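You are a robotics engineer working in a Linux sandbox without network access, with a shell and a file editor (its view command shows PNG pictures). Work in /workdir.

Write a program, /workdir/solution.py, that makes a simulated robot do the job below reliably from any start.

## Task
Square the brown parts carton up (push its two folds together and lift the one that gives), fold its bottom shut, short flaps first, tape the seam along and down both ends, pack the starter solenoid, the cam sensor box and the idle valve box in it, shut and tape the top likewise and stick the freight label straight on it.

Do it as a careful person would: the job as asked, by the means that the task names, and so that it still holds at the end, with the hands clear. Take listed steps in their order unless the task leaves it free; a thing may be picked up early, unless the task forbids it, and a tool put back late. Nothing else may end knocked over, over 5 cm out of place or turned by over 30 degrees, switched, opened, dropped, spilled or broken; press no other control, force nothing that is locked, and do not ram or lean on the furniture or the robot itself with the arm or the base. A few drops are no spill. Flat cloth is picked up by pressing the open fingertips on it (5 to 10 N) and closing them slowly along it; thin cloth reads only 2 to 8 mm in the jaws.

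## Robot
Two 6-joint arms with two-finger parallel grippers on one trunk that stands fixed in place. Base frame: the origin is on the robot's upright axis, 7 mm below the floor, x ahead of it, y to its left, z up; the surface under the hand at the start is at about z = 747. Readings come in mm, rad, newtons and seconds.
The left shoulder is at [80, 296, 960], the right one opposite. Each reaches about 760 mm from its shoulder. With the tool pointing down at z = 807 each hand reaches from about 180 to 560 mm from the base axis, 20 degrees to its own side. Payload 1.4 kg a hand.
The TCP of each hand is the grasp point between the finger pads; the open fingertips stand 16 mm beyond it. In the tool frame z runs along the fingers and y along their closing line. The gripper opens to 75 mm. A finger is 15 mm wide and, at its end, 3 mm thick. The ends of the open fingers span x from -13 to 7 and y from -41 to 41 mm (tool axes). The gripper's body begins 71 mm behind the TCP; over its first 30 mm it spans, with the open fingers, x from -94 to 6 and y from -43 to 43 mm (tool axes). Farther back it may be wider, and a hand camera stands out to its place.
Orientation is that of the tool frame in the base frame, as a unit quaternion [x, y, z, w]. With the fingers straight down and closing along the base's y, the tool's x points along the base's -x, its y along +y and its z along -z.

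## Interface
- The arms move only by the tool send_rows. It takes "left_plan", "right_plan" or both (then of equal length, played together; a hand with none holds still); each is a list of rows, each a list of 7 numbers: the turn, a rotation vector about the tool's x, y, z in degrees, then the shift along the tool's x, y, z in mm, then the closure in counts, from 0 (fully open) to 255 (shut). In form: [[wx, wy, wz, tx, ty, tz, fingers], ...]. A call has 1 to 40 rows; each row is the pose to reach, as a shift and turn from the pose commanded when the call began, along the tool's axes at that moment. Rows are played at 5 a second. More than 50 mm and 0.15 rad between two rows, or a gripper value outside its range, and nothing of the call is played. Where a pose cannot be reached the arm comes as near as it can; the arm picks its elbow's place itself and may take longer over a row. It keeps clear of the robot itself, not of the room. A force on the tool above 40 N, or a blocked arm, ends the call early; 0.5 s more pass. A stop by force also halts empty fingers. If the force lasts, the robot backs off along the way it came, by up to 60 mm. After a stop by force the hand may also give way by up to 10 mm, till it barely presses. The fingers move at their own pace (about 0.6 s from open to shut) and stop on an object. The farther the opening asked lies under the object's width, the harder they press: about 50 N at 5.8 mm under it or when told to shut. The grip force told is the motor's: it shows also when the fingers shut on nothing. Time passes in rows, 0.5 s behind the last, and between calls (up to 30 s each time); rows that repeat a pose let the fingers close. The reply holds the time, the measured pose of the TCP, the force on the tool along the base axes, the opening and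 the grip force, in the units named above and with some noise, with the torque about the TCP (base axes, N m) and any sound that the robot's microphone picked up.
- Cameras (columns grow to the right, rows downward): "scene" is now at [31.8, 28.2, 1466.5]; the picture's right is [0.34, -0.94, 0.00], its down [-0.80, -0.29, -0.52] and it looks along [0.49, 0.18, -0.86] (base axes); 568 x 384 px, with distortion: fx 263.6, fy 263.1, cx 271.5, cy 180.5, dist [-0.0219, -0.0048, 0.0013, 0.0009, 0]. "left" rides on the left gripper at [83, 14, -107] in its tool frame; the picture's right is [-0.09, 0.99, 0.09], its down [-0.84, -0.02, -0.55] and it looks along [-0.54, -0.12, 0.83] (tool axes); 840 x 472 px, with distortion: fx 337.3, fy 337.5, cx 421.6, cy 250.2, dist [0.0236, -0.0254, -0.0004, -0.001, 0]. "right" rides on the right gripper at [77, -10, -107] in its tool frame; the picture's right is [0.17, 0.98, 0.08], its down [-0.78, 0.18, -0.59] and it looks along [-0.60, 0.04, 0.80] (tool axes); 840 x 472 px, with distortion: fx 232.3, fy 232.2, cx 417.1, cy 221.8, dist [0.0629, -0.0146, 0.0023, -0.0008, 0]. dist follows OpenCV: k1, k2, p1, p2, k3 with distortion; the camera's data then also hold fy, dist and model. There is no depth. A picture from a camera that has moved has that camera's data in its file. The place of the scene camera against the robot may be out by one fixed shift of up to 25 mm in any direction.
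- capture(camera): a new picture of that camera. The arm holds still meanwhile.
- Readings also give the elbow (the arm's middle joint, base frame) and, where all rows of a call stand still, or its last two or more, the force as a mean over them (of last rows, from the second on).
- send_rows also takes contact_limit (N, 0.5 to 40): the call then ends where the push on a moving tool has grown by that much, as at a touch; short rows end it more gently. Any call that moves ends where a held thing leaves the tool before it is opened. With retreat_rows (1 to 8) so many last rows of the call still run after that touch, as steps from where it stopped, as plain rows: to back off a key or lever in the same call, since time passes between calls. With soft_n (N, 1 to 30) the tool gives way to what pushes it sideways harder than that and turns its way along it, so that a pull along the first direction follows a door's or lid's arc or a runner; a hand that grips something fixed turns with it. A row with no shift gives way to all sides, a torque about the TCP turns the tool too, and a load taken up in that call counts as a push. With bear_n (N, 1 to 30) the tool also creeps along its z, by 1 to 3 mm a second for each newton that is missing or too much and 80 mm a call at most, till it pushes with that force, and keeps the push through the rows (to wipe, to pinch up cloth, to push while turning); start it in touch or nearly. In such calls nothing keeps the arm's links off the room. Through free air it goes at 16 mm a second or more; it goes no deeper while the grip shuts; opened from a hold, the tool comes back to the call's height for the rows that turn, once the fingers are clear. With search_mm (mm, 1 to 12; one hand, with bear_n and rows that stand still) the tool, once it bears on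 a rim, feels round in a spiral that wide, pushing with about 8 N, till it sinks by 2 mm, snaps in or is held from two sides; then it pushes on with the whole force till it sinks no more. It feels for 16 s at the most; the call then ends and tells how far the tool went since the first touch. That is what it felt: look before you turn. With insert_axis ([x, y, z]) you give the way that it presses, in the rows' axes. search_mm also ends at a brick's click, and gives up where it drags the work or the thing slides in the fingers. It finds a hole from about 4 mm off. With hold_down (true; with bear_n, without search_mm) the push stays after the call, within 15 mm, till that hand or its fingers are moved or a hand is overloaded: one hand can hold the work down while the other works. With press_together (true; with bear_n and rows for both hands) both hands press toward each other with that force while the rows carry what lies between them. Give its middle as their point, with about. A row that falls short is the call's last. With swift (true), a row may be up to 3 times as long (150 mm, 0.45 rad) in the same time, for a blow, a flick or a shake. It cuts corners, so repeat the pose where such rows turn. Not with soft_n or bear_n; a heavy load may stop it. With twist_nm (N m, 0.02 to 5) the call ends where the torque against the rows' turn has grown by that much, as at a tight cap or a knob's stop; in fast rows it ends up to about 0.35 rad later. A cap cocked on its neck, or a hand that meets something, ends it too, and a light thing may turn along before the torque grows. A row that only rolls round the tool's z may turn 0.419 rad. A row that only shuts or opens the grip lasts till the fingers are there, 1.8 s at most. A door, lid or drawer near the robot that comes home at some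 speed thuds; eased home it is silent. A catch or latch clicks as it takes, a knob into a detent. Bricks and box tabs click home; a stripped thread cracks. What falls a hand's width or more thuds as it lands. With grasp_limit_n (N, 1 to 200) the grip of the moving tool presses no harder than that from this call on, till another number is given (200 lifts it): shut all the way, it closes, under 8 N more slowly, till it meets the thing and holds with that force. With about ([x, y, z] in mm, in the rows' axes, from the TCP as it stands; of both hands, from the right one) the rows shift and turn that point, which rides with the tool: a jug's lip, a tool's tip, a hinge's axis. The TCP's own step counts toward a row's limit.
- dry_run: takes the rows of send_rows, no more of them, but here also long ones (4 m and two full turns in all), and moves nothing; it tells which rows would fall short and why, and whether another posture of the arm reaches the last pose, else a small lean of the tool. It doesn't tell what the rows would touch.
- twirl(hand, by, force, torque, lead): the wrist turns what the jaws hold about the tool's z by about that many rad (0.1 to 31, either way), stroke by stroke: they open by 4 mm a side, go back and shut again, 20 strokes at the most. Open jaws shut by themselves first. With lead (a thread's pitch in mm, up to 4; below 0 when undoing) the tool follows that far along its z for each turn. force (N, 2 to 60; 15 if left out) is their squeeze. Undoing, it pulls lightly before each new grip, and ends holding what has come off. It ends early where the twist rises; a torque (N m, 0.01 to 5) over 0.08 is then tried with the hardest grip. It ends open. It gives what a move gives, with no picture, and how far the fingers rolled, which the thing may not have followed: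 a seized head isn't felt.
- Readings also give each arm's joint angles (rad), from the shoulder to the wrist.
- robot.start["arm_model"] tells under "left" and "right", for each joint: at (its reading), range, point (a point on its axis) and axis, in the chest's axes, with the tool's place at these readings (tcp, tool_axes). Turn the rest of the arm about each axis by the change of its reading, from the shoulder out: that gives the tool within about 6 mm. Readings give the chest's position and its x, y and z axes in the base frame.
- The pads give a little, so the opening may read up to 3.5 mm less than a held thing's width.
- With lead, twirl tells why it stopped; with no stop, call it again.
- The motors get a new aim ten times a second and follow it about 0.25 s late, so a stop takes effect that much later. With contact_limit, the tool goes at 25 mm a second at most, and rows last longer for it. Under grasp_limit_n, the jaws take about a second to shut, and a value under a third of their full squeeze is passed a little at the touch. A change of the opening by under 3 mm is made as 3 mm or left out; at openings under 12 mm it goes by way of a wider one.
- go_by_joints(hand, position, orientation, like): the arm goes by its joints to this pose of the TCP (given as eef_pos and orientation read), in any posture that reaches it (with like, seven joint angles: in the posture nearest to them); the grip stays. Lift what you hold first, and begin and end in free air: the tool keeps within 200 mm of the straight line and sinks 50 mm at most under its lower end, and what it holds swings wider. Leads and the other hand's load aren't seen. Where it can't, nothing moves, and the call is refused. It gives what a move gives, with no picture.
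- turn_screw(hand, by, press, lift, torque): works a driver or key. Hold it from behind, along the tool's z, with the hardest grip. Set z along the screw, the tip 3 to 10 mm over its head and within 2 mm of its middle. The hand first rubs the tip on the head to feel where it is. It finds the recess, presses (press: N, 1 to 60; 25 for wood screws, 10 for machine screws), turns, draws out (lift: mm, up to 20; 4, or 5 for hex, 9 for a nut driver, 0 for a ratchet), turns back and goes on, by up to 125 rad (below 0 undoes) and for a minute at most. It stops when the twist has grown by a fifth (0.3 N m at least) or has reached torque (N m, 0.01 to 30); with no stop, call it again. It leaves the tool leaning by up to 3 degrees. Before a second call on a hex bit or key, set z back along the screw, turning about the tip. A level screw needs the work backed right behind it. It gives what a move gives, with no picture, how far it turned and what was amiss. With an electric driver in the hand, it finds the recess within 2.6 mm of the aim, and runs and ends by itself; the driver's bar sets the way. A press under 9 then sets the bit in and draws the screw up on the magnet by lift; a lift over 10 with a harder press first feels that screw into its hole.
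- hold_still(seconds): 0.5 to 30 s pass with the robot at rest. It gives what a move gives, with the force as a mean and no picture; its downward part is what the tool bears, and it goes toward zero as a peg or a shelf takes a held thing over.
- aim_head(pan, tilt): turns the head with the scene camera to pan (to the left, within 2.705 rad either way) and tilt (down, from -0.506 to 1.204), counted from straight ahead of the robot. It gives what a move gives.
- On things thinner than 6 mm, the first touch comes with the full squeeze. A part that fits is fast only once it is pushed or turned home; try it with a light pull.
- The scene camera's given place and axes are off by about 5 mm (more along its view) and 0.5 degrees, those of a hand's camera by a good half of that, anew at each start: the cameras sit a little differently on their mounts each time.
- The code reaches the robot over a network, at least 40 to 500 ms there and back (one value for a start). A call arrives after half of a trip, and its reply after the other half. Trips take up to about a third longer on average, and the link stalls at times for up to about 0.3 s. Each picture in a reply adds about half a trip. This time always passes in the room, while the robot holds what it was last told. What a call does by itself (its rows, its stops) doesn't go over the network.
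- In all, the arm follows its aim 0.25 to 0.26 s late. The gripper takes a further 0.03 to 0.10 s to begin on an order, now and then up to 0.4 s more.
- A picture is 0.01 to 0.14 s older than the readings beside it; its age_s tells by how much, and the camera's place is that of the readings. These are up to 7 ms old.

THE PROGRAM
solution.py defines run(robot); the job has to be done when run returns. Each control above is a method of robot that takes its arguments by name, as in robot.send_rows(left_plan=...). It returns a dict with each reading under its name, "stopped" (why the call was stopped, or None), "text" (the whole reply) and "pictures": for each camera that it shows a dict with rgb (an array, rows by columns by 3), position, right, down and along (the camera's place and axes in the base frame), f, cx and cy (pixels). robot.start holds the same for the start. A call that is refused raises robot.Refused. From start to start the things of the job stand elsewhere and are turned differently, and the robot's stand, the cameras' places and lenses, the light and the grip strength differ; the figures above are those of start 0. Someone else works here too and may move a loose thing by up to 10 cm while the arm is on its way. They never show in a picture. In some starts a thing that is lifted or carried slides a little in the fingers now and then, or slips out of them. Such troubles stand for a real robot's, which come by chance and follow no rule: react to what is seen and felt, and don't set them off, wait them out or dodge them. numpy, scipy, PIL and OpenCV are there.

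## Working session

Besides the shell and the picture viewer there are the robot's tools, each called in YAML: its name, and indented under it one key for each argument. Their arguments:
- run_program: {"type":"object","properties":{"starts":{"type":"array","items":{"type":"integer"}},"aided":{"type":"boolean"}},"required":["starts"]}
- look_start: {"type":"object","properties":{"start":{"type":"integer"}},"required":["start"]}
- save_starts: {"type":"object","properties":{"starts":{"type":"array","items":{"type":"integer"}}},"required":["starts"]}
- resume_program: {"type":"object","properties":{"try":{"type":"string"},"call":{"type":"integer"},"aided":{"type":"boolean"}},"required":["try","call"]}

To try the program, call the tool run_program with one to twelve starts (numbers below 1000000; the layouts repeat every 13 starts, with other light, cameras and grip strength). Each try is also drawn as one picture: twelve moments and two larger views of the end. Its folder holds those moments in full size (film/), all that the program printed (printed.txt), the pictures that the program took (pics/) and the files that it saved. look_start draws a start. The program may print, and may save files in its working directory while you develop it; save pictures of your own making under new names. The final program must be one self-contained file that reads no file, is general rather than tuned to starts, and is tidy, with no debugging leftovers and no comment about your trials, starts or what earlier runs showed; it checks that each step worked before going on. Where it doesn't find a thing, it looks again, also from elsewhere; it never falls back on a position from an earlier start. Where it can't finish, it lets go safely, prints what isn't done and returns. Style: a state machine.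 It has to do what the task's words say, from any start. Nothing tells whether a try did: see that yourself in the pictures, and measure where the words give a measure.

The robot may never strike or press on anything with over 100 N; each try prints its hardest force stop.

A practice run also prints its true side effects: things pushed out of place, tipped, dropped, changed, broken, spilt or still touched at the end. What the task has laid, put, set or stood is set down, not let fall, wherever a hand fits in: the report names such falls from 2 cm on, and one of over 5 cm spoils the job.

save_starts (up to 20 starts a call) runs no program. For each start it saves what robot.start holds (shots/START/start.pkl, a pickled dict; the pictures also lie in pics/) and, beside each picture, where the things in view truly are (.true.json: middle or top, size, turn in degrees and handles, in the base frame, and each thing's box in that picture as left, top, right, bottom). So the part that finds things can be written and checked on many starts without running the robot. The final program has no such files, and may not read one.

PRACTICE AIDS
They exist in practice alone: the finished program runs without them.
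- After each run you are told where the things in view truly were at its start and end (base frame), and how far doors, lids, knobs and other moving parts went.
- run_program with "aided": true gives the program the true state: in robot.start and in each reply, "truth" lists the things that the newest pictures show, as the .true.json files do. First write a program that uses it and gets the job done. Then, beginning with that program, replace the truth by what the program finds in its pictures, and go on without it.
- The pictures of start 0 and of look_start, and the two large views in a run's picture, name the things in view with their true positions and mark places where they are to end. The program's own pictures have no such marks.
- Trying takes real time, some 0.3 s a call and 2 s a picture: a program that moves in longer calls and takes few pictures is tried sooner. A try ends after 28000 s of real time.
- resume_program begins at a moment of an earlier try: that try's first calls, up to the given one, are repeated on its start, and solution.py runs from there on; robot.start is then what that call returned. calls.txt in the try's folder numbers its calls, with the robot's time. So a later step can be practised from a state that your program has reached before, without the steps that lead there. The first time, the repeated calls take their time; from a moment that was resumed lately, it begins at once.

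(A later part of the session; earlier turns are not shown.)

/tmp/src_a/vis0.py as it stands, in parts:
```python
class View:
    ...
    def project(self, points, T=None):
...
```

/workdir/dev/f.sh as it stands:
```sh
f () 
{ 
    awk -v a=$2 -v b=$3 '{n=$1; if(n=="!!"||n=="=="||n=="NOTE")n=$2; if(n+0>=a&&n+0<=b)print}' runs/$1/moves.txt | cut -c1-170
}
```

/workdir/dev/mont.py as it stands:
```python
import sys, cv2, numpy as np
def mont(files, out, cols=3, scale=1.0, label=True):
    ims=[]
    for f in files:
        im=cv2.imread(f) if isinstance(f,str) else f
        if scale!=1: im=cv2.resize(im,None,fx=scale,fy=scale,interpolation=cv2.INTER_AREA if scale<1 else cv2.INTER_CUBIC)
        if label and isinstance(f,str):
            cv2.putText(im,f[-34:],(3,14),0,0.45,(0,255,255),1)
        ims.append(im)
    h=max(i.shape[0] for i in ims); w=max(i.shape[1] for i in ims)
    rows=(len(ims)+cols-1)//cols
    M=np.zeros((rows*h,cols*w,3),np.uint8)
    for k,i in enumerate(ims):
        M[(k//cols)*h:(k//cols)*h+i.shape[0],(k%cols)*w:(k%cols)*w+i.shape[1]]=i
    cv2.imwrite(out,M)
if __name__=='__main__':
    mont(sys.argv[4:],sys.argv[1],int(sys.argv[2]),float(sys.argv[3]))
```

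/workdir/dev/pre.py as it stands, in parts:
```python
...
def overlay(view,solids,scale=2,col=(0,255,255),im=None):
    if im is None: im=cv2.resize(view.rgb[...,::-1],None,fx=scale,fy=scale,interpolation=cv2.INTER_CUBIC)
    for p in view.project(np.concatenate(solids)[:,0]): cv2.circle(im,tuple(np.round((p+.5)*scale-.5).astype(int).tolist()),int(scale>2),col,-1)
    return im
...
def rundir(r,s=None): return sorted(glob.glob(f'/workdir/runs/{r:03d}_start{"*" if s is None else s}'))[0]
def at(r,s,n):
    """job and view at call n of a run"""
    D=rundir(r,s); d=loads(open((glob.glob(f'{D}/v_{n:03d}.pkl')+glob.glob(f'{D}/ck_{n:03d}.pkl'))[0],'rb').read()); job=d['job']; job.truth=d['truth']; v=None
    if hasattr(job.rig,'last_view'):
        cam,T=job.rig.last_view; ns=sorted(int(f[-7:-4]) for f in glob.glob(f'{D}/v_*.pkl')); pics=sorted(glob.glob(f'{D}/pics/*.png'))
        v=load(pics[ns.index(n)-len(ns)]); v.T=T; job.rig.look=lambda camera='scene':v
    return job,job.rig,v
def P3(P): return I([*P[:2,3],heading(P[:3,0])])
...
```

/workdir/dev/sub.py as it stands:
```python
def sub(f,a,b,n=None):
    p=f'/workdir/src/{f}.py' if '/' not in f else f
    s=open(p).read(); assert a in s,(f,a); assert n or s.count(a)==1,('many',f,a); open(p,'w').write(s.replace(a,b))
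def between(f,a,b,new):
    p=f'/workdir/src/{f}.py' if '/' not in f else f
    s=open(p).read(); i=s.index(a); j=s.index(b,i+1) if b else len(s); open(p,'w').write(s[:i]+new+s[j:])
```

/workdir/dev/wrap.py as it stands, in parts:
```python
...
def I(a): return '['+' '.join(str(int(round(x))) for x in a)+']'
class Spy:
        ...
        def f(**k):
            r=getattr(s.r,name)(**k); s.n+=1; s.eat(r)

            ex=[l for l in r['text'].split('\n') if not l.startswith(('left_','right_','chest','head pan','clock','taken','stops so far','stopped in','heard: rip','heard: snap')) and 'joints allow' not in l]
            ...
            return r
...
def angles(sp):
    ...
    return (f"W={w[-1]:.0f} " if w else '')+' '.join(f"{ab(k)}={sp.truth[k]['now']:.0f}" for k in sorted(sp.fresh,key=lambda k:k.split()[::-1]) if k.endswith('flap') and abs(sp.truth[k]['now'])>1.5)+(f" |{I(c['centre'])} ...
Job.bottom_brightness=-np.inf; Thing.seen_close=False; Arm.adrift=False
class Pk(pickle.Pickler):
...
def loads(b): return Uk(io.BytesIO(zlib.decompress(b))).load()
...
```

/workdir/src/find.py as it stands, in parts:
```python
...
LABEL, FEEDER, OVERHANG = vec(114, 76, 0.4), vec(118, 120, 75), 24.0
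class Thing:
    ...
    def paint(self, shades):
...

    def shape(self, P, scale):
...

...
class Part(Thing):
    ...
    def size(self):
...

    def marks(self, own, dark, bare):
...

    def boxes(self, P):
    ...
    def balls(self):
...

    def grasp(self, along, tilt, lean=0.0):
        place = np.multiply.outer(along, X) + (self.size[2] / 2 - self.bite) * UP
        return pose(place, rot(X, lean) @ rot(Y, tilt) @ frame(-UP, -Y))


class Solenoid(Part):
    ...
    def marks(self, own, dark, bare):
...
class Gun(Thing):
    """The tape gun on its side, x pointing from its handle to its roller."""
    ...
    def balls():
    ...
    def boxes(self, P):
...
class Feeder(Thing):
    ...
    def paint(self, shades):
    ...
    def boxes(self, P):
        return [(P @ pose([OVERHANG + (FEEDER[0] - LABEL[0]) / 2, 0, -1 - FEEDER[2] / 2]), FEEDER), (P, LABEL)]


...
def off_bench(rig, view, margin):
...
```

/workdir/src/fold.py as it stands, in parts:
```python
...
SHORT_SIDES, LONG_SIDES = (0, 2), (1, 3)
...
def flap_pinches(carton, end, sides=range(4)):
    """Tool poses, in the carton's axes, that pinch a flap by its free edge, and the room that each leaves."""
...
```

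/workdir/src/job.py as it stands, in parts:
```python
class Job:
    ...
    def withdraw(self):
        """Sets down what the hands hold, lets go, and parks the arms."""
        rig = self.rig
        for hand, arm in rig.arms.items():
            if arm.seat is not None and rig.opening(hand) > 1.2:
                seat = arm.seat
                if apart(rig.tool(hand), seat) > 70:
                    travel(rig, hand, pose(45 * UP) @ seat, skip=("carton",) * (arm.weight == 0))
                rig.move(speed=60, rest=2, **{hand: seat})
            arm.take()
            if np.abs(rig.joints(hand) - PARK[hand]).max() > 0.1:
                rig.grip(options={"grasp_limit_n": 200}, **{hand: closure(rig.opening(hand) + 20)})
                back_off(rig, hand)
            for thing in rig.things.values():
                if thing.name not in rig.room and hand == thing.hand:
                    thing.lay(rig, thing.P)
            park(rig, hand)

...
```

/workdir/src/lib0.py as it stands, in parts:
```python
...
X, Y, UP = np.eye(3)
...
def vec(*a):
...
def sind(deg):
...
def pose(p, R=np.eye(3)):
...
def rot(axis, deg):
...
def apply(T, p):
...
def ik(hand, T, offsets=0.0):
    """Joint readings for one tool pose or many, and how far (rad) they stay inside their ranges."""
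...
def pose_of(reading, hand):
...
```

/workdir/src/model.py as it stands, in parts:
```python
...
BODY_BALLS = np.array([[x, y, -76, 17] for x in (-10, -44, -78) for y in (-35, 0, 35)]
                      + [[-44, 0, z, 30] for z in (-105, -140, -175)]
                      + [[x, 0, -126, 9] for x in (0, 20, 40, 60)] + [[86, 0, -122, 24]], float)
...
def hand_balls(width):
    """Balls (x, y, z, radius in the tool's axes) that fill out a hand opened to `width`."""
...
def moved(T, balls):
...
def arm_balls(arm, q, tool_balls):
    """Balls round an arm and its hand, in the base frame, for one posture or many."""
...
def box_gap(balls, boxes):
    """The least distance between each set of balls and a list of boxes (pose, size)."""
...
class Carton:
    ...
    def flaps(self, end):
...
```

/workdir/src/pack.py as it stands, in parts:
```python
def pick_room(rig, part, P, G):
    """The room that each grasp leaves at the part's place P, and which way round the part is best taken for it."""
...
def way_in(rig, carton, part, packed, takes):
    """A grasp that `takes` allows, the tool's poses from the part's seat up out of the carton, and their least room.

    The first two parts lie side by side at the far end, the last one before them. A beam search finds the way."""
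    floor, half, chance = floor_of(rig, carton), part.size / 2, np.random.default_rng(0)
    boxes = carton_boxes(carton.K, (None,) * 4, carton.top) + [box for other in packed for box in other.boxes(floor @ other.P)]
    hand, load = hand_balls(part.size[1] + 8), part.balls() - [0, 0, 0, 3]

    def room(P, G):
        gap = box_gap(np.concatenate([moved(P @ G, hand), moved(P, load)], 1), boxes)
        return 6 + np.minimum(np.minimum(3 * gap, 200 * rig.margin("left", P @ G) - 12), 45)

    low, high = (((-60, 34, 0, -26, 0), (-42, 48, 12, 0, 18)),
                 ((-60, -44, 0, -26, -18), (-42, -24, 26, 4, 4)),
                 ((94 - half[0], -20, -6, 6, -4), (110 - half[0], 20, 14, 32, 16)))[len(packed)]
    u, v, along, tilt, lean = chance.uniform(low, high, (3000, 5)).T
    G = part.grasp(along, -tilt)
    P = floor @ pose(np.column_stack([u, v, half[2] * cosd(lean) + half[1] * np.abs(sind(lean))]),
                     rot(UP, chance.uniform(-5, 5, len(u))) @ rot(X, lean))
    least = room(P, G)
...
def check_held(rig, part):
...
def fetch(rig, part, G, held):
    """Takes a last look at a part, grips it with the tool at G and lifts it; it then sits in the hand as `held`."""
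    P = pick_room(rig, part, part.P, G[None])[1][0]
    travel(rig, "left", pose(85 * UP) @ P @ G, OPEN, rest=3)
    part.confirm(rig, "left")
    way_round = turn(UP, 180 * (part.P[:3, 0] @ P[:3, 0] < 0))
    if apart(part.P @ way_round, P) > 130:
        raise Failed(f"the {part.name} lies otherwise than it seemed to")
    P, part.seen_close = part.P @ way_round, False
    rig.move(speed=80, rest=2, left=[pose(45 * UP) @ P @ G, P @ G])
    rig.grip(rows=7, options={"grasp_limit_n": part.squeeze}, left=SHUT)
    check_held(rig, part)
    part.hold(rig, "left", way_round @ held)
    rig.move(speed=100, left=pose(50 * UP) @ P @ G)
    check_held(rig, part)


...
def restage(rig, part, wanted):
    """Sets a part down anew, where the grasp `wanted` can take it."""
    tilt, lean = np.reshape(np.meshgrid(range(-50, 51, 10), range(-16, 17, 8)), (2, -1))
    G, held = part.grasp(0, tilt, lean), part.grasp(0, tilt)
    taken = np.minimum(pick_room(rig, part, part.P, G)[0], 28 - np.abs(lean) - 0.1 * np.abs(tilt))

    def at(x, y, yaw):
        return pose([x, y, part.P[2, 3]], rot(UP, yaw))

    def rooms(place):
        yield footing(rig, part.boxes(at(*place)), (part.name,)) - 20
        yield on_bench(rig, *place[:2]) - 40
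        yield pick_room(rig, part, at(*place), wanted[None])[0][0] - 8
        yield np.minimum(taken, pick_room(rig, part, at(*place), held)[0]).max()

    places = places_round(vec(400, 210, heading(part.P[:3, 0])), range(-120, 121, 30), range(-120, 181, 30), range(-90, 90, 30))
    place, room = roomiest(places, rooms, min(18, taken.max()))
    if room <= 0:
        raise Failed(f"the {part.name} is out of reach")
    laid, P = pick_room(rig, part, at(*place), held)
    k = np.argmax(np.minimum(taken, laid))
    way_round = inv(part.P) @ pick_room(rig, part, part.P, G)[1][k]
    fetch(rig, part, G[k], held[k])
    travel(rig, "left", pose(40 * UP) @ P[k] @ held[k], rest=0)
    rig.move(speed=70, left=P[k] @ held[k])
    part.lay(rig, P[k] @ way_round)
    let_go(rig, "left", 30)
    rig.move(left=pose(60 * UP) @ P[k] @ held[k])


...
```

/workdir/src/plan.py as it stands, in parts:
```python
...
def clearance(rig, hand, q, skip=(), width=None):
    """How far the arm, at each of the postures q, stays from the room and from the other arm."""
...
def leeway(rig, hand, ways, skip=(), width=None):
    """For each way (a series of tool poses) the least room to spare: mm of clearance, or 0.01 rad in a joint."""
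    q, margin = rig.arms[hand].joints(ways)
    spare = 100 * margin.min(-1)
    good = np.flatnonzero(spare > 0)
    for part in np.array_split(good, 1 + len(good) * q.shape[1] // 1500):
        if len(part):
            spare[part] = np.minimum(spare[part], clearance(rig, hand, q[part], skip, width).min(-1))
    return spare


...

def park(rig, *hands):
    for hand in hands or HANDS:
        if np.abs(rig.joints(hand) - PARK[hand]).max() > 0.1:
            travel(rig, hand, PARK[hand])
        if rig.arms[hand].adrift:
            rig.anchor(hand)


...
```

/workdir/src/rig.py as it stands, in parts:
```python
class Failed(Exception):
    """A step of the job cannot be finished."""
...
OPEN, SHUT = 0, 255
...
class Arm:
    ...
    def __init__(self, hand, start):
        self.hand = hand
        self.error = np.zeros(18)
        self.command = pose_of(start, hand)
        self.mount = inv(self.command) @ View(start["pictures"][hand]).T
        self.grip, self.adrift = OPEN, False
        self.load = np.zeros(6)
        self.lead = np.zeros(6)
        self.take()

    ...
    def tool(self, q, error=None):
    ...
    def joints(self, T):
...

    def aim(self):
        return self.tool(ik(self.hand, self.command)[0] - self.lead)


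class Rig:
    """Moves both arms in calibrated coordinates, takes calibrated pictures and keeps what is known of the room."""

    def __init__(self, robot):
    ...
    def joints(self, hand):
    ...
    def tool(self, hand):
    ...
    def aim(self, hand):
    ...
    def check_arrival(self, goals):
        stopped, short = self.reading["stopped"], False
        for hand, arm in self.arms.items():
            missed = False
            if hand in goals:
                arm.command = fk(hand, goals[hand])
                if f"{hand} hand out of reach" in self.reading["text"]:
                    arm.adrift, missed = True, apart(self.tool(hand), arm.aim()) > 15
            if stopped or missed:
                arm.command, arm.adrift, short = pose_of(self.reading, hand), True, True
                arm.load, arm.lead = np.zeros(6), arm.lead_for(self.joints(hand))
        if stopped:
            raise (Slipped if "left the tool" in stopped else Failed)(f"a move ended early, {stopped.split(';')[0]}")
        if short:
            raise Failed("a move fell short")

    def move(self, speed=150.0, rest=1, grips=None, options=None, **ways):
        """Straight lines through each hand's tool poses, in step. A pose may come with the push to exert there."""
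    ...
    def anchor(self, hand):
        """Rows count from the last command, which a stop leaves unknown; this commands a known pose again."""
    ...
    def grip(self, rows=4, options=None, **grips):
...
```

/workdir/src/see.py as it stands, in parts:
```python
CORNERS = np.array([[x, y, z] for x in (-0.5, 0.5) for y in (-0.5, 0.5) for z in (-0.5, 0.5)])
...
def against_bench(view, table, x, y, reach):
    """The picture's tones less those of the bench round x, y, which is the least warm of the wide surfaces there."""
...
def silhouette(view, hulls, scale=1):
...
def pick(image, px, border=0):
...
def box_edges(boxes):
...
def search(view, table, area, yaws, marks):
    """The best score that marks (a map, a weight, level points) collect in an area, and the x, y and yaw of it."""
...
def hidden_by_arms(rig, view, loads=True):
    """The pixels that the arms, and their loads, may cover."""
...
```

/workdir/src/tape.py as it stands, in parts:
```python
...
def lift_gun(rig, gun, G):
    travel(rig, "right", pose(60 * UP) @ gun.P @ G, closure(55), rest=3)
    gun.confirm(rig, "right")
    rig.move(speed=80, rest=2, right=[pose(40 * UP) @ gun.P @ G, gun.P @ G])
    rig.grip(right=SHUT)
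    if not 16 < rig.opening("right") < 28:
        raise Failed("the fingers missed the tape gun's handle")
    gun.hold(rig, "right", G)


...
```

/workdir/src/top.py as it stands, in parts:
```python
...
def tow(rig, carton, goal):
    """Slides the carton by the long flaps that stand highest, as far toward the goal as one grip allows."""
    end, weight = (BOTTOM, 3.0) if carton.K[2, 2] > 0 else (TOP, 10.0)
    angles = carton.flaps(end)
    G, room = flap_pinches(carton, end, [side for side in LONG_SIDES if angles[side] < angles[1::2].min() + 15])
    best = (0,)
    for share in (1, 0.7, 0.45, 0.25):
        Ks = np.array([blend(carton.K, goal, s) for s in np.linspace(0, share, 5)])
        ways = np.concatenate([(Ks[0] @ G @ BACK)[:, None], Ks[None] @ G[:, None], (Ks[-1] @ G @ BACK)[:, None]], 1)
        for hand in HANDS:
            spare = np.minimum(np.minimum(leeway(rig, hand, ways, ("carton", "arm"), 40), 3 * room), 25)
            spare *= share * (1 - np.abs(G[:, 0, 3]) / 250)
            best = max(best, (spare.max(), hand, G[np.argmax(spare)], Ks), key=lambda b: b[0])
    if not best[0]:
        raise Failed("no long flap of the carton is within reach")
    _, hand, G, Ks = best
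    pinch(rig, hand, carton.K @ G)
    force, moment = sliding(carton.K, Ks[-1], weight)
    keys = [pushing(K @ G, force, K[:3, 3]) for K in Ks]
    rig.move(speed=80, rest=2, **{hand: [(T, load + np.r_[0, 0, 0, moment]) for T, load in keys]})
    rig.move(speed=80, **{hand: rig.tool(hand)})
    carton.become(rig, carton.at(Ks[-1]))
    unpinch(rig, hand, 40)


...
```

```bash
cd /workdir; . dev/f.sh; f 090_start70 314 339 | grep -v 'park\|seen\|back_off'; grep -n 'feeder' runs/090_start66/log.txt | cut -c1-150; f 090_start66 350 385 | grep -v '^  3' | cut -c1-150; echo; f 090_start75 274 279; echo;  f 090_start72 303 310 | grep -v NOTE
```

```text
  314 withdraw<step l[520 102 800] d[9 -5 23] r[-1 -3 0] F[0 -1 6] o19.9
319 seek_all_over
320  locate idle valve box [517 106 41] 0.94 0.72 T[517 102 756 43 0]
320 restage [-6 0 0]
320  place restage [400 210 41] 12
  321 travel<fetch l[517 105 861] d[0 -1 -1] r[0 0 0] F[-2 1 0] o74.6
322  confirm idle valve box [517 106 41] [512 104 43] 0.94 1.0 T[517 102 756 43 0]
  323 fetch<restage l[514 103 780] d[2 -1 3] r[0 0 0] F[1 0 -1] o74.6
  324 fetch<restage l[513 103 778] d[1 -1 1] r[0 0 0] F[-1 0 1] o56.4
!! 325 a move ended early, stopped in row 4 (left hand): the held thing left the tool @ check_arrival<fetch<restage<pack
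  325 fetch<restage l[517 102 833] d[6 -3 7] r[-1 -2 0] F[2 -2 0] o25.9
== 325 pack 2 786 s cpu 54
  326 travel<withdraw l[516 105 828] d[3 0 7] r[0 -1 0] F[-4 3 1] o0.0
  327 withdraw<step l[518 105 799] d[6 0 23] r[0 -1 0] F[-1 -1 6] o0.0
  328 withdraw<step l[517 105 801] d[5 0 24] r[0 -1 0] F[-1 1 0] o19.9
333 seek_all_over
334  locate idle valve box [519 102 -139] 0.95 0.73 T[519 98 756 43 0]
334 restage [-6 0 0]
334  place restage [400 210 -139] 12
  335 travel<fetch l[519 102 863] d[0 0 2] r[0 0 0] F[1 0 1] o74.9
336  confirm idle valve box [519 102 -139] [518 103 -136] 0.95 0.91 T[519 98 756 43 0]
  337 fetch<restage l[518 102 780] d[0 0 3] r[0 0 0] F[-1 -1 1] o74.9
  338 fetch<restage l[518 103 779] d[0 0 2] r[0 0 0] F[1 0 1] o53.8
!! 339 a move ended early, stopped in row 3 (left hand): the held thing left the tool @ check_arrival<fetch<restage<pack
  339 fetch<restage l[515 103 820] d[4 -2 6] r[-1 -1 0] F[0 0 -3] o50.9
5:46  locate feeder [497 269 -7] 1.0 0.88 T[493 260 812 -98 0]
352  seen 0 [524 -140 -96] d [1 -1 0] 90 [62 0 0 0] [99 99] |  |[600 -153 790] y-97 t90
352 bend -1 2
362  seen 0 [517 -142 -95] d [-8 -1 1] 90 [62 0 26 0] [94 96] |  |[595 -158 790] y-98 t90
362 push_down -1 2
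368  seen 0 [516 -142 -95] d [0 0 0] 90 [62 0 62 0] [92 92] |  |[595 -158 790] y-98 t90
368 latch
383  seen 0 [515 -139 -93] d [-2 3 2] 90 [86 28 86 0] [94 85] |  |[592 -151 790] y-96 t90
== 383 fold_top_long 0 1098 s cpu 242
383  place settle [480 -105 -36] 17
383 tow [480 -105 -36]
!! 383 no long flap of the carton is within reach @ tow<settle<ready_for_tape<fold_long
== 383 fold_top_long 1 1098 s cpu 242
384  seen 0 [515 -139 -93] d [0 0 0] 90 [86 28 86 0] [95] |  |[592 -151 790] y-96 t90
384  place settle [480 -105 -36] 17
384 tow [480 -105 -36]
!! 384 no long flap of the carton is within reach @ tow<settle<ready_for_tape<fold_long
== 384 fold_top_long 2 1098 s cpu 244
385  seen 0 [514 -139 -93] d [-1 0 0] 90 [86 28 86 0] [94] |  |[592 -151 790] y-96 t90
385  place settle [480 -105 -36] 17
385 tow [480 -105 -36]
!! 385 no long flap of the carton is within reach @ tow<settle<ready_for_tape<fold_long

274  seen 0 [414 -68 -9] d [1 0 0] 90 [0 0 0 0] [79] |  |[429 16 796] y-9 t90
== 274 pack 0 673 s cpu 44
274 put_in [0 0 0]
  275 travel<fetch l[272 240 859] d[0 2 -1] r[0 0 1] F[1 0 0] o74.5
276  confirm cam sensor box [272 238 -64] [270 237 -62] 1.01 0.98 T[281 241 763 118 0]
!! 277 a move ended early, stopped in row 8 (left hand): the force on the tool passed its limit at 41 N (the readings @ check_arrival<fetch<put_in<pack
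  277 fetch<put_in l[272 228 801] d[0 0 0] r[0 0 0] F[-1 1 6] o74.5
== 277 pack 1 682 s cpu 46
  278 withdraw<step l[272 228 801] d[0 0 0] r[0 0 0] F[0 2 5] o74.5
  279 back_off<withdraw l[263 248 885] d[0 1 -6] r[1 -1 0] F[1 0 -1] o74.5

  303 fetch<put_in l[344 211 794] d[2 1 0] r[0 0 0] F[1 -1 -1] o56.2
  304 fetch<put_in l[343 210 839] d[0 0 -5] r[0 0 0] F[0 1 -3] o56.2
  305 travel<put_in l[294 -57 992] d[-2 2 -3] r[1 0 0] F[1 0 -3] o56.2
  306 put_in<pack l[321 -52 826] d[11 -15 20] r[-3 -4 -1] F[-2 0 0] o56.2
  307 let_go<put_in l[322 -52 826] d[12 -15 19] r[-3 -5 -1] F[-2 0 1] o56.2
  308 let_go<put_in l[322 -52 825] d[12 -15 19] r[-4 -5 -1] F[-2 0 2] o67.3
  309 put_in<pack l[297 -58 992] d[1 0 -2] r[0 0 0] F[2 0 0] o67.3
  310 travel<park l[330 434 1004] d[1 0 -1] r[0 0 0] F[1 -1 0] o67.3
```

```bash
cd /workdir; . dev/f.sh; f 090_start66 318 350 | grep -v '^  3' | cut -c1-130; f 090_start75 280 290 | grep -v park; cat > /tmp/t.py <<'E'
exec(open('/workdir/dev/pre.py').read())
def show(rig,q,w):
    names=[*rig.room,'arm']; print({n:I(g) for n in names for g in [clearance(rig,'left',q,[m for m in names if m!=n],w)] if g.min()<40})
job,rig,view=at(90,66,266); part=job.parts[1]; T=pose(-85*UP)@rig.tool('left'); print(T.round(2)); q=rig.arms['left'].joints(np.array([T,pose(41*UP)@T]))[0]; show(rig,q,75)
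ims=[overlay(view,box_edges(rig.room['feeder']+part.boxes(part.P)),1)]
job,rig,view=at(90,75,276); part=job.parts[1]; T=pose(-85*UP)@rig.tool('left'); print(T.round(2)); q=rig.arms['left'].joints(np.array([T,pose(30*UP)@T]))[0]; show(rig,q,75)
ims+=[overlay(view,box_edges(rig.room['feeder']+part.boxes(part.P)),1)]
cv2.imwrite('/tmp/m.jpg',np.vstack(ims))
job,rig,view=at(90,72,301); part=job.parts[2]
G,way,room=way_in(rig,job.carton,part,job.packed,lambda G: pick_room(rig, part, part.P, G)[0]); print(room,P3(job.carton.K),way[0].round(2)); q=rig.arms['left'].joints(way[:4])[0]; show(rig,q,60); print(q[0].round(2)); print(arm_balls(rig.arms['left'],q[0],BODY_BALLS[-1:]).round())
E
python3 /tmp/t.py
```

```text
326  seen 0 [405 -112 -4] d [0 0 0] 90 [0 0 0 0] [69] |  |[395 -36 790] y-5 t90
== 326 pack 0 884 s cpu 77
== 326 fold_top_short 0 884 s cpu 77
326  place settle [485 -165 -85] 16
326 tow [485 -165 -85]
336  seen 0 [520 -143 -95] d [35 22 -10] 90 [0 0 0 0] [96] |  |[597 -152 790] y-95 t90
336  place settle [485 -165 -85] 16
336 bend -1 0
346  seen 0 [524 -140 -95] d [4 3 0] 90 [26 0 0 0] [97 92] |  |[600 -153 790] y-97 t90
346 push_down -1 0
283  locate cam sensor box [250 175 118] 1.01 0.85 T[259 178 763 119 0]
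283  seen 0 [414 -68 -9] d [0 0 0] 90 [0 0 0 0] [52] |  |[429 16 796] y-9 t90
283 seek_all_over
284  locate cam sensor box [250 175 -63] 1.01 0.84 T[259 178 763 119 0]
284 put_in [4 0 0]
  285 travel<fetch l[248 180 860] d[-1 1 0] r[0 0 0] F[0 1 1] o74.5
286  confirm cam sensor box [250 175 -63] [249 175 -61] 1.0 0.98 T[259 178 763 119 0]
  287 fetch<put_in l[248 178 776] d[1 0 1] r[0 0 0] F[0 0 0] o74.5
  288 fetch<put_in l[247 179 776] d[0 1 0] r[0 0 0] F[0 -1 1] o43.7
  289 fetch<put_in l[248 178 825] d[1 0 -1] r[0 0 0] F[0 0 -2] o43.7
  290 travel<put_in l[445 -56 975] d[0 1 2] r[0 0 0] F[0 0 -1] o43.7
[[  0.2   0.9   0.4 405. ]
 [  0.8  -0.4   0.4 316.7]
 [  0.5   0.3  -0.8 767. ]
 [  0.    0.    0.    1. ]]
{'bench': '[2 43]', 'feeder': '[5 -1]', 'cam sensor box': '[6 9]'}
[[ -0.4   0.9   0.2 272.2]
 [  0.8   0.5  -0.4 239.9]
 [ -0.4  -0.   -0.9 774. ]
 [  0.    0.    0.    1. ]]
{'bench': '[13 43]', 'robot': '[40 40]', 'cam sensor box': '[11 13]'}
22.280760296217277 [360 -54 -14] [[ -0.9   0.2  -0.4 310. ]
 [  0.2   1.   -0.1 -37.5]
 [  0.4  -0.2  -0.9 806.5]
 [  0.    0.    0.    1. ]]
{'bench': '[33 46 59 72]', 'carton': '[-29 -19 4 15]'}
[0.7 1.1 1.  1.3 1.1 0.5]
[[ 247.  126. 1080.   60.]
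 [ 284.   94. 1067.   65.]
 [ 320.   62. 1053.   58.]
 [ 356.   29. 1039.   50.]
 [ 393.   -3. 1026.   42.]
 [ 429.  -35. 1012.   42.]
 [ 305.   74. 1104.   57.]
 [ 341.   43. 1078.   44.]
 [ 160.  205. 1020.   48.]
 [ 463.  -64.  926.   40.]
 [ 283.    2.  948.   24.]]
```

View /tmp/m.jpg

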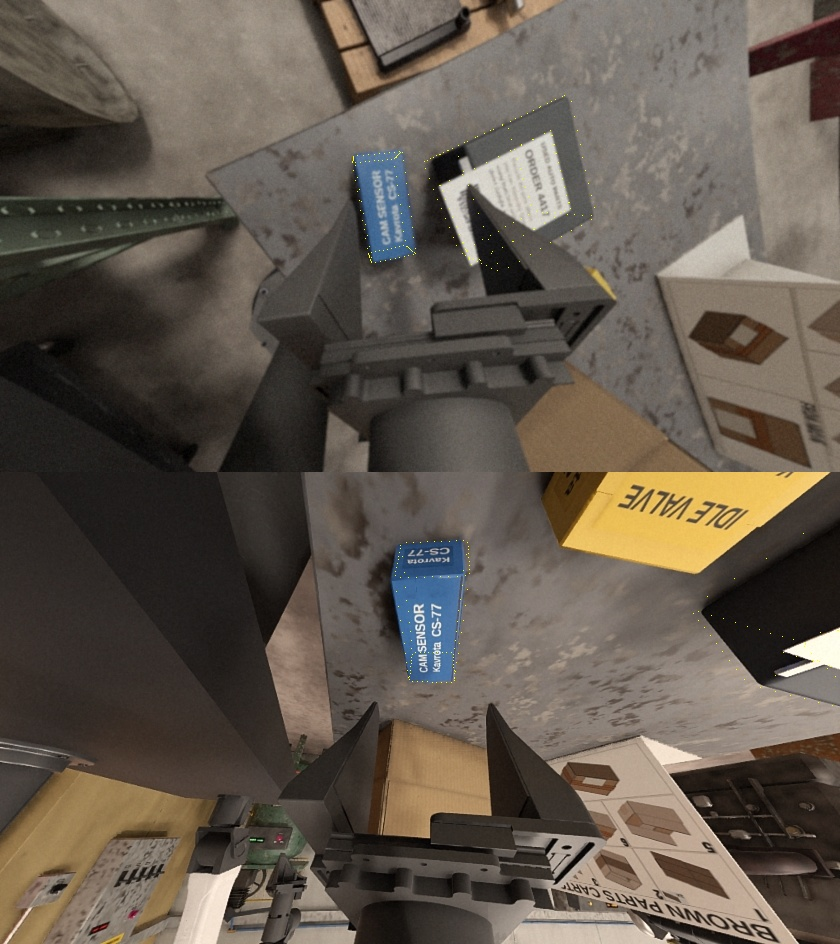

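```bash
cd /workdir; grep -E 'gun' runs/090_start67/log.txt | head -12 | cut -c1-140; cat > /tmp/t.py <<'E'
exec(open('/workdir/dev/pre.py').read())
job=loads(open('runs/090_start67/ck_069.pkl','rb').read())['job']; rig=job.rig; a=rig.arms['right']; q=rig.joints('right'); print(q.round(2)); print(rig.tool('right').round(2)); print(a.error.round(1), I(pose_of(rig.reading,'right')[:3,3]))
B=arm_balls(a,q,hand_balls(55)); g=box_gap(B[:,None],rig.room['robot']); 
for k in np.argsort(g)[:4]: print(k,I(B[k]),round(g[k]))
e=a.error; a.error=0*e; B=arm_balls(a,q,hand_balls(55)); g=box_gap(B[:,None],rig.room['robot']); 
for k in np.argsort(g)[:4]: print('raw',k,I(B[k]),round(g[k]))
E
python3 /tmp/t.py; grep -h "robot's body" runs/08*/log.txt | cut -c1-170 | head; grep -l "robot's body" runs/08*/log.txt
```

```text
46  locate gun False 1.0 1.0 T[241 -475 776 2 0]
47  locate gun False 1.0 1.0 T[241 -475 776 2 0]
49  locate gun False 1.0 1.0 T[241 -475 776 2 0]
51  locate gun False 1.0 1.0 T[241 -475 776 2 0]
53  locate gun False 1.0 1.0 T[241 -475 776 2 0]
55  locate gun [251 -427 -83] 1.0 0.47 T[241 -475 776 2 0]
56  place gun_stand [310 -570 64] 5
56 move_gun [310 -570 64]
!! 57 a move fell short @ check_arrival<travel<lift_gun<move_gun
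62  locate gun False 1.0 0.47 T[241 -475 776 2 0]
62  place gun_stand [310 -570 64] 5
62 move_gun [310 -570 64]
[ 0.2 -0.1  2.7  0.6  2.1 -1.4]
[[   0.    -1.     0.   230.6]
 [  -0.9   -0.1   -0.5 -387.9]
 [   0.5   -0.    -0.9  841.7]
 [   0.     0.     0.     1. ]]
[ 0.1 -0.2  0.6  3.5  0.3  1.7  9.4 -4.5 -0.8  0.2 -0.5  0.   2.2 -4.9  3.9 -0.3  0.2  0.1] [237 -380 841]
46 [190 -285 870 17] 23
43 [191 -315 887 17] 24
22 [187 -309 860 12] 25
23 [186 -285 850 10] 26
raw 46 [193 -278 869 17] 26
raw 43 [194 -308 885 17] 27
raw 22 [191 -302 859 12] 29
raw 40 [196 -338 901 17] 29
```

```bash
cd /workdir; cat > /tmp/t.py <<'E'
exec(open('/workdir/dev/pre.py').read())
ims=[]
for n in (46,49,51,55):
    job,rig,view=at(90,67,n); g=job.gun
    sh=against_bench(view,rig.table,*((500,-100,300) if n==46 else (450,-250,250))); hid=hidden_by_arms(rig,view)
    own=np.where(hid|off_bench(rig,view,400),0,g.paint(sh)).astype(np.float32)
    print(n,search(view,rig.table,g.area,g.yaws,g.marks(own,own,own)))
    P=pose([241,-475,rig.table+29],rot(UP,2)); print(pick(sh,view.project(apply(P,[[43.5,10.5,26],[-60,-16,14]]))[None]).round(2))
    im=overlay(view,g.shape(P,1),1); im[hid]=im[hid]//2+[60,0,0]; o=cv2.cvtColor((own*255).astype(np.uint8),cv2.COLOR_GRAY2BGR)
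    ims.append(np.hstack([cv2.resize(x,(560,315)) for x in (im,o)]))
cv2.imwrite('/tmp/m.jpg',np.vstack(ims))
E
python3 /tmp/t.py
```

```text
46 (0.582747757434845, array([ 230., -480.,    0.]))
[[[ 0.2  0.  -0. ]
  [ 0.4  0.1 -0.3]]]
49 (0.21953250467777252, array([ 670., -468.,   55.]))
[[[0. 0. 0.]
  [0. 0. 0.]]]
51 (0.01959218829870224, array([ 238., -260.,  -95.]))
[[[0. 0. 0.]
  [0. 0. 0.]]]
55 (0.7412648797035217, array([ 254., -424.,  -85.]))
[[[ 0.7  0.3 -0. ]
  [ 0.   0.   0. ]]]
```

View /tmp/m.jpg

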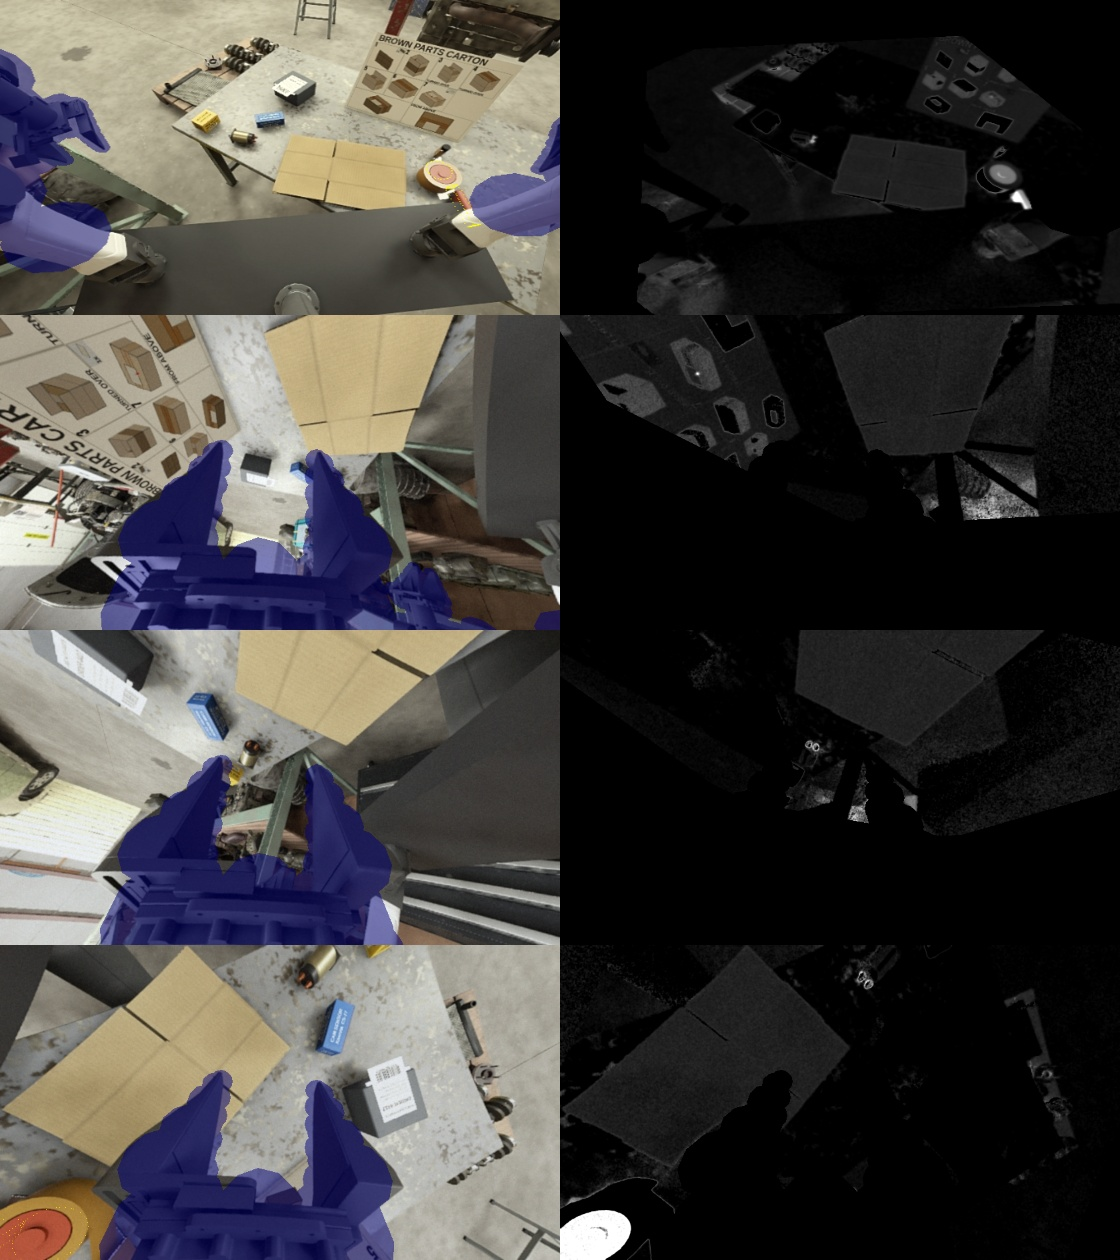

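```bash
cd /workdir; cat src/vis0.py | head -40; grep -n SURVEY src/*.py; cat > /tmp/e.py <<'E'
exec(open('/workdir/dev/sub.py').read())
sub('find','''-1 - FEEDER[2] / 2]), FEEDER), (P, LABEL)]''','''-1 - FEEDER[2] / 2]), FEEDER),
                (P @ pose(-self.level / 2 * UP), LABEL + self.level * UP)]''')
sub('find','''    def grasp(self, along, tilt, lean=0.0):
        place = np.multiply.outer(along, X) + (self.size[2] / 2 - self.bite) * UP
''','''    def grasp(self, along, tilt, lean=0.0, deep=False):
        place = np.multiply.outer(along, X) + min(self.size[2] / 2 - self.bite, 5 if deep else np.inf) * UP
''')
sub('pack','G, held = part.grasp(0, tilt, lean), part.grasp(0, tilt)','G, held = part.grasp(0, tilt, lean, True), part.grasp(0, tilt, 0, True)')
sub('pack','''    hand, load = hand_balls(part.size[1] + 8), part.balls() - [0, 0, 0, 3]

    def room(P, G):
        gap = box_gap(np.concatenate([moved(P @ G, hand), moved(P, load)], 1), boxes)
        return 6 + np.minimum(np.minimum(3 * gap, 200 * rig.margin("left", P @ G) - 12), 45)
''','''    arm, hand, load = rig.arms["left"], hand_balls(part.size[1] + 8), part.balls() - [0, 0, 0, 3]

    def room(P, G):
        q, margin = arm.joints(P @ G)
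        gap = box_gap(np.concatenate([arm_balls(arm, q, hand), moved(P, load)], 1), boxes)
        return 6 + np.minimum(np.minimum(3 * gap, 200 * margin - 12), 45)
''')
sub('pack','''    rig.move(speed=80, rest=2, left=[pose(45 * UP) @ P @ G, P @ G])
    rig.grip(rows=7''','''    descend(rig, "left", P @ G)
    rig.grip(rows=7''')
sub('pack','''    rig.move(speed=100, left=pose(50 * UP) @ P @ G)
    check_held(rig, part)
''','''    try:
        rig.move(speed=60, left=pose(50 * UP) @ P @ G)
    except Slipped:
        rig.grip(rows=7, left=SHUT)
        check_held(rig, part)
        rig.move(speed=60, left=pose(50 * UP) @ P @ G)
        rig.anchor("left")
    check_held(rig, part)
''')
sub('tape','''    rig.move(speed=80, rest=2, right=[pose(40 * UP) @ gun.P @ G, gun.P @ G])
''','''    descend(rig, "right", gun.P @ G)
''')
sub('plan','''def park(rig''','''def descend(rig, hand, T):
    """Lowers an open hand on to a thing."""
    rig.move(speed=55, rest=2, **{hand: [pose(45 * UP) @ T, T]})
    if (rig.tool(hand) - T)[2, 3] > 14:
        rig.arms[hand].shun(T)
        rig.move(**{hand: pose(60 * UP) @ T})
        raise Failed(f"something is in the {hand} hand's way")


def park(rig''')
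sub('plan','''    spare = 100 * margin.min(-1)
    good''','''    for posture in rig.arms[hand].shunned:
        margin = np.minimum(margin, 3 * np.abs(q - posture).max(-1) - 0.3)
    spare = 100 * margin.min(-1)
    good''')
sub('rig','self.grip, self.adrift = OPEN, False','self.grip, self.adrift, self.shunned = OPEN, False, ()')
sub('rig','''    def aim(self):
        return self.tool(ik(self.hand, self.command)[0] - self.lead)
''','''    def aim(self):
        return self.tool(ik(self.hand, self.command)[0] - self.lead)

    def shun(self, T):
        """Notes a pose that the hand did not get to, so that later plans keep away from it."""
        self.shunned += (self.joints(T)[0],)
''')
sub('rig','''            if stopped or missed:
''','''            if missed:
                arm.shun(arm.aim())
            if stopped or missed:
''')
sub('job','''        for hand, arm in rig.arms.items():
            if arm.seat is not None and''','''        rig.grip(rows=6, **{hand: arm.grip for hand, arm in rig.arms.items()})
        for hand, arm in rig.arms.items():
            if arm.seat is not None and''')
sub('top','''by the long flaps that stand highest, as far''','''by a long flap, an unfolded one if it can, as far''')
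sub('top','''    angles = carton.flaps(end)
    G, room = flap_pinches(carton, end, [side for side in LONG_SIDES if angles[side] < angles[1::2].min() + 15])
''','''    G, room = flap_pinches(carton, end, LONG_SIDES)
    liking = (1 - np.abs(G[:, 0, 3]) / 250) * np.where(np.abs(G[:, 2, 1]) < sind(15), 1, 0.1)
''')
sub('top','spare *= share * (1 - np.abs(G[:, 0, 3]) / 250)','spare *= share * liking')
E
python3 /tmp/e.py; sed -i 's/Arm.adrift=False/Arm.adrift=False; Arm.shunned=()/' dev/wrap.py
cat > /tmp/t.py <<'E'
exec(open('/workdir/dev/pre.py').read())
import re
out=[]
for D in sorted(glob.glob('runs/08[345]_*')+glob.glob('runs/090_*')):
    r,s=map(int,re.findall(r'\d+',D))
    try: job,rig,view=at(r,s,46)
    except Exception as e: continue
    g=Gun(); sh=against_bench(view,rig.table,500,-100,300); hid=hidden_by_arms(rig,view)
    own=np.where(hid|off_bench(rig,view,400),0,g.paint(sh)).astype(np.float32)
    a,p=search(view,rig.table,g.area,range(-120,121,10),g.marks(own,own,own)); P=pose([*p[:2],rig.table+29],rot(UP,p[2]))
    own[silhouette(view,[apply(T,CORNERS*np.add(z,30)) for T,z in g.boxes(P)])>0]=0
    b,_=search(view,rig.table,(130,900,-800,0),range(0,360,15),g.marks(own,own,own)); out.append((s,round(a,2),round(b,2)))
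print(out)
E
python3 /tmp/t.py; . dev/f.sh; f 083_start6 184 188;  f 084_start44 224 227
```

```text
class View:
    """A picture with its lens and its place."""

    def __init__(self, pic):
        self.rgb = np.ascontiguousarray(pic["rgb"])
        self.K = np.array([[pic["f"], 0, pic["cx"]], [0, pic.get("fy", pic["f"]), pic["cy"]], [0, 0, 1.0]])
        self.dist = np.array(pic.get("dist", np.zeros(5)), float)
        u, _, vt = np.linalg.svd(np.column_stack([pic["right"], pic["down"], pic["along"]]))
        self.T = pose(pic["position"], u @ vt)
        self.h, self.w = self.rgb.shape[:2]
        r = np.linspace(0, 2.6, 131)
        slope = 1 + 3 * self.dist[0] * r ** 2 + 5 * self.dist[1] * r ** 4 + 7 * self.dist[4] * r ** 6
        self.reach = r[np.minimum.accumulate(slope) > 0.35][-1]

    def project(self, points, T=None):
        c = apply(inv(self.T if T is None else T), points)
        z = np.maximum(c[..., 2], 1e-3)
        x, y = c[..., 0] / z, c[..., 1] / z
        k1, k2, p1, p2, k3 = self.dist
        r2 = np.minimum(x * x + y * y, self.reach ** 2)
        g = 1 + r2 * (k1 + r2 * (k2 + r2 * k3))
        u = x * g + 2 * p1 * x * y + p2 * (r2 + 2 * x * x)
        v = y * g + p1 * (r2 + 2 * y * y) + 2 * p2 * x * y
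        out = np.stack([self.K[0, 0] * u + self.K[0, 2], self.K[1, 1] * v + self.K[1, 2]], -1)
        return np.where((x * x + y * y > self.reach ** 2)[..., None], -1e4, out)

    def rays(self, pixels):
        px = np.asarray(pixels, float)
        xy = cv2.undistortPoints(px.reshape(-1, 1, 2), self.K, self.dist).reshape(px.shape)
        return np.concatenate([xy, np.ones(px.shape[:-1] + (1,))], -1) @ self.T[:3, :3].T

    def on_level(self, pixels, z):
        d = self.rays(pixels)
        return self.T[:3, 3] + d * ((z - self.T[2, 3]) / d[..., 2:])

    def sample(self, points, image=None):
        px = self.project(points).astype(np.float32)
        return cv2.remap(self.rgb if image is None else image, px[..., 0], px[..., 1], cv2.INTER_LINEAR)


src/calib.py:1:SURVEY = np.array([[-0.4, 0.0, 1.7, 1.3, 1.3, -1.2], [0.6, 0.3, 1.9, 0.8, 2.3, -1.6], [0.5, 0.2, 1.8, 0.9, 1.4, -1.0],
src/calib.py:72:        for q in SURVEY:
src/find.py:239:    for q in SURVEY[::2]:
[(1, 1.21, 0.46), (2, 0.7, 0.19), (3, 1.21, 0.29), (4, 1.28, 0.23), (6, 1.23, 0.21), (8, 1.27, 0.3), (41, 0.66, 0.25), (44, 1.27, 0.24), (46, 1.24, 0.23), (47, 1.27, 0.25), (48, 1.27, 0.34), (49, 1.28, 0.18), (50, 1.24, 0.23), (51, 1.12, 0.25), (53, 1.2, 0.37), (54, 0.8, 0.21), (55, 1.21, 0.26), (57, 1.24, 0.23), (58, 1.21, 0.21), (59, 1.02, 0.25), (60, 1.26, 0.23), (62, 1.27, 0.23), (65, 0.94, 0.24), (66, 1.22, 0.41), (67, 0.58, 0.25), (70, 1.1, 0.19), (71, 1.26, 0.17), (72, 1.22, 0.26), (73, 1.28, 0.21), (75, 1.27, 0.28)]
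  184 lift_gun<tape r[422 -608 780] d[2 -1 3] r[0 0 0] F[0 0 0] o55.2
  185 lift_gun<tape r[422 -607 778] d[1 0 1] r[0 0 0] F[-1 0 0] o21.8
  186 tape<tape r[426 -609 848] d[5 -2 1] r[0 -1 0] F[0 0 -4] o21.8
187  grasp [ 2.6 -0.3  0.3] [ 0.  -1.1  0. ] 1.0
!! 188 a move ended early, stopped in row 24 (right hand): the held thing left the tool @ travel<reach_for_carton<shut_flaps<tape
  188 travel<reach_for_carton r[643 -350 1058] d[10 -1 41] r[-2 -8 1] F[0 0 0] o0.0
== 188 tape_bottom 1 428 s cpu 27
  224 lift_gun<tape r[413 -610 766] d[-2 0 -2] r[0 0 0] F[0 1 0] o21.8
  225 tape<tape r[416 -610 835] d[0 0 -2] r[0 0 0] F[0 -1 -5] o21.8
226  grasp [-0.4  1.3 -2.1] [0.  0.3 0. ] 1.0
!! 227 a move ended early, stopped in row 11 (right hand): the held thing left the tool @ travel<reach_for_carton<shut_flaps<tape
  227 travel<reach_for_carton r[570 -547 960] d[13 -2 32] r[0 -6 0] F[0 1 0] o0.0
== 227 tape_bottom 1 611 s cpu 46
```

```bash
cd /workdir; ls runs/083_start6/v_*.pkl | tail -5; ls runs/084_start44/v_*.pkl | tail -12; ls runs/084_start44/film; grep -n 'locate gun' runs/083_start6/log.txt runs/084_start44/log.txt | cut -c1-120 | tail -14; cat > /tmp/t.py <<'E'
exec(open('/workdir/dev/pre.py').read())
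ims=[]
for r,s,n0,c in ((83,6,188,(711,-308)),(84,44,227,(770,-537))):
    n=min(int(f[-7:-4]) for f in glob.glob(rundir(r,s)+'/v_*.pkl') if int(f[-7:-4])>n0)
    job,rig,view=at(r,s,n); print(rig.outline[:,0].round().tolist())
    u,v=view.project(vec(*c,rig.table+30)).astype(int); im=cv2.copyMakeBorder(view.rgb[...,::-1],80,80,80,80,0)[v+30:v+130,u+20:u+140]
    ims.append(cv2.resize(im,(540,450),interpolation=cv2.INTER_CUBIC))
job,rig,view=at(84,44,223)
cv2.imwrite('/tmp/m.jpg',np.vstack([np.hstack(ims),cv2.resize(view.rgb[:330,:,::-1],(1080,424))]))
E
python3 /tmp/t.py | cut -c1-600
```

```text
runs/083_start6/v_195.pkl
runs/083_start6/v_198.pkl
runs/083_start6/v_202.pkl
runs/083_start6/v_203.pkl
runs/083_start6/v_205.pkl
runs/084_start44/v_200.pkl
runs/084_start44/v_208.pkl
runs/084_start44/v_210.pkl
runs/084_start44/v_214.pkl
runs/084_start44/v_216.pkl
runs/084_start44/v_220.pkl
runs/084_start44/v_222.pkl
runs/084_start44/v_226.pkl
runs/084_start44/v_231.pkl
runs/084_start44/v_232.pkl
runs/084_start44/v_233.pkl
runs/084_start44/v_234.pkl
00_0s.png
01_50s.png
02_104s.png
03_192s.png
04_254s.png
05_334s.png
06_397s.png
07_437s.png
08_484s.png
09_565s.png
10_620s.png
11_625s.png
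runs/083_start6/log.txt:4:46  locate gun [591 -512 -40] 1.0 0.85 T[606 -513 773 -41 0]
runs/083_start6/log.txt:50:192  locate gun False 1.0 0.85 T[711 -308 794 176 90]
runs/083_start6/log.txt:53:193  locate gun False 1.0 0.85 T[711 -308 794 176 90]
runs/083_start6/log.txt:54:195  locate gun [724 -316 -13] 1.0 0.38 T[711 -308 794 176 90]
runs/083_start6/log.txt:62:203  locate gun False 1.0 0.38 T[731 -246 773 118 0]
runs/083_start6/log.txt:63:205  locate gun [729 -312 -71] 1.0 0.37 T[731 -246 773 118 0]
runs/084_start44/log.txt:4:46  locate gun [472 -533 -39] 1.0 0.92 T[481 -535 762 -39 0]
runs/084_start44/log.txt:66:231  locate gun [698 -556 -100] 1.0 0.45 T[770 -537 760 82 174]
runs/084_start44/log.txt:69:232  locate gun [694 -560 -95] 1.0 0.42 T[770 -537 760 82 174]
runs/084_start44/log.txt:76:234  locate gun [694 -564 -100] 1.0 0.44 T[770 -537 760 82 174]
[[803.0, -574.0], [802.0, -435.0], [796.0, 278.0], [794.0, 373.0], [793.0, 396.0], [769.0, 420.0], [418.0, 420.0], [394.0, 418.0], [348.0, 185.0], [279.0, -651.0], [304.0, -674.0], [423.0, -674.0], [471.0, -673.0], [802.0, -647.0]]
[[819.0, -517.0], [816.0, 252.0], [815.0, 322.0], [814.0, 346.0], [743.0, 370.0], [527.0, 393.0], [407.0, 368.0], [384.0, 345.0], [312.0, 82.0], [286.0, -184.0], [289.0, -661.0], [410.0, -661.0], [674.0, -661.0], [818.0, -661.0], [819.0, -613.0]]Traceback (most recent call last):
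  File "/tmp/t.py", line 8, in <module>
    job,rig,view=at(84,44,223)
                 ~~^^^^^^^^^^^
  File "<string>", line 31, in at
IndexError: list index out of range
```

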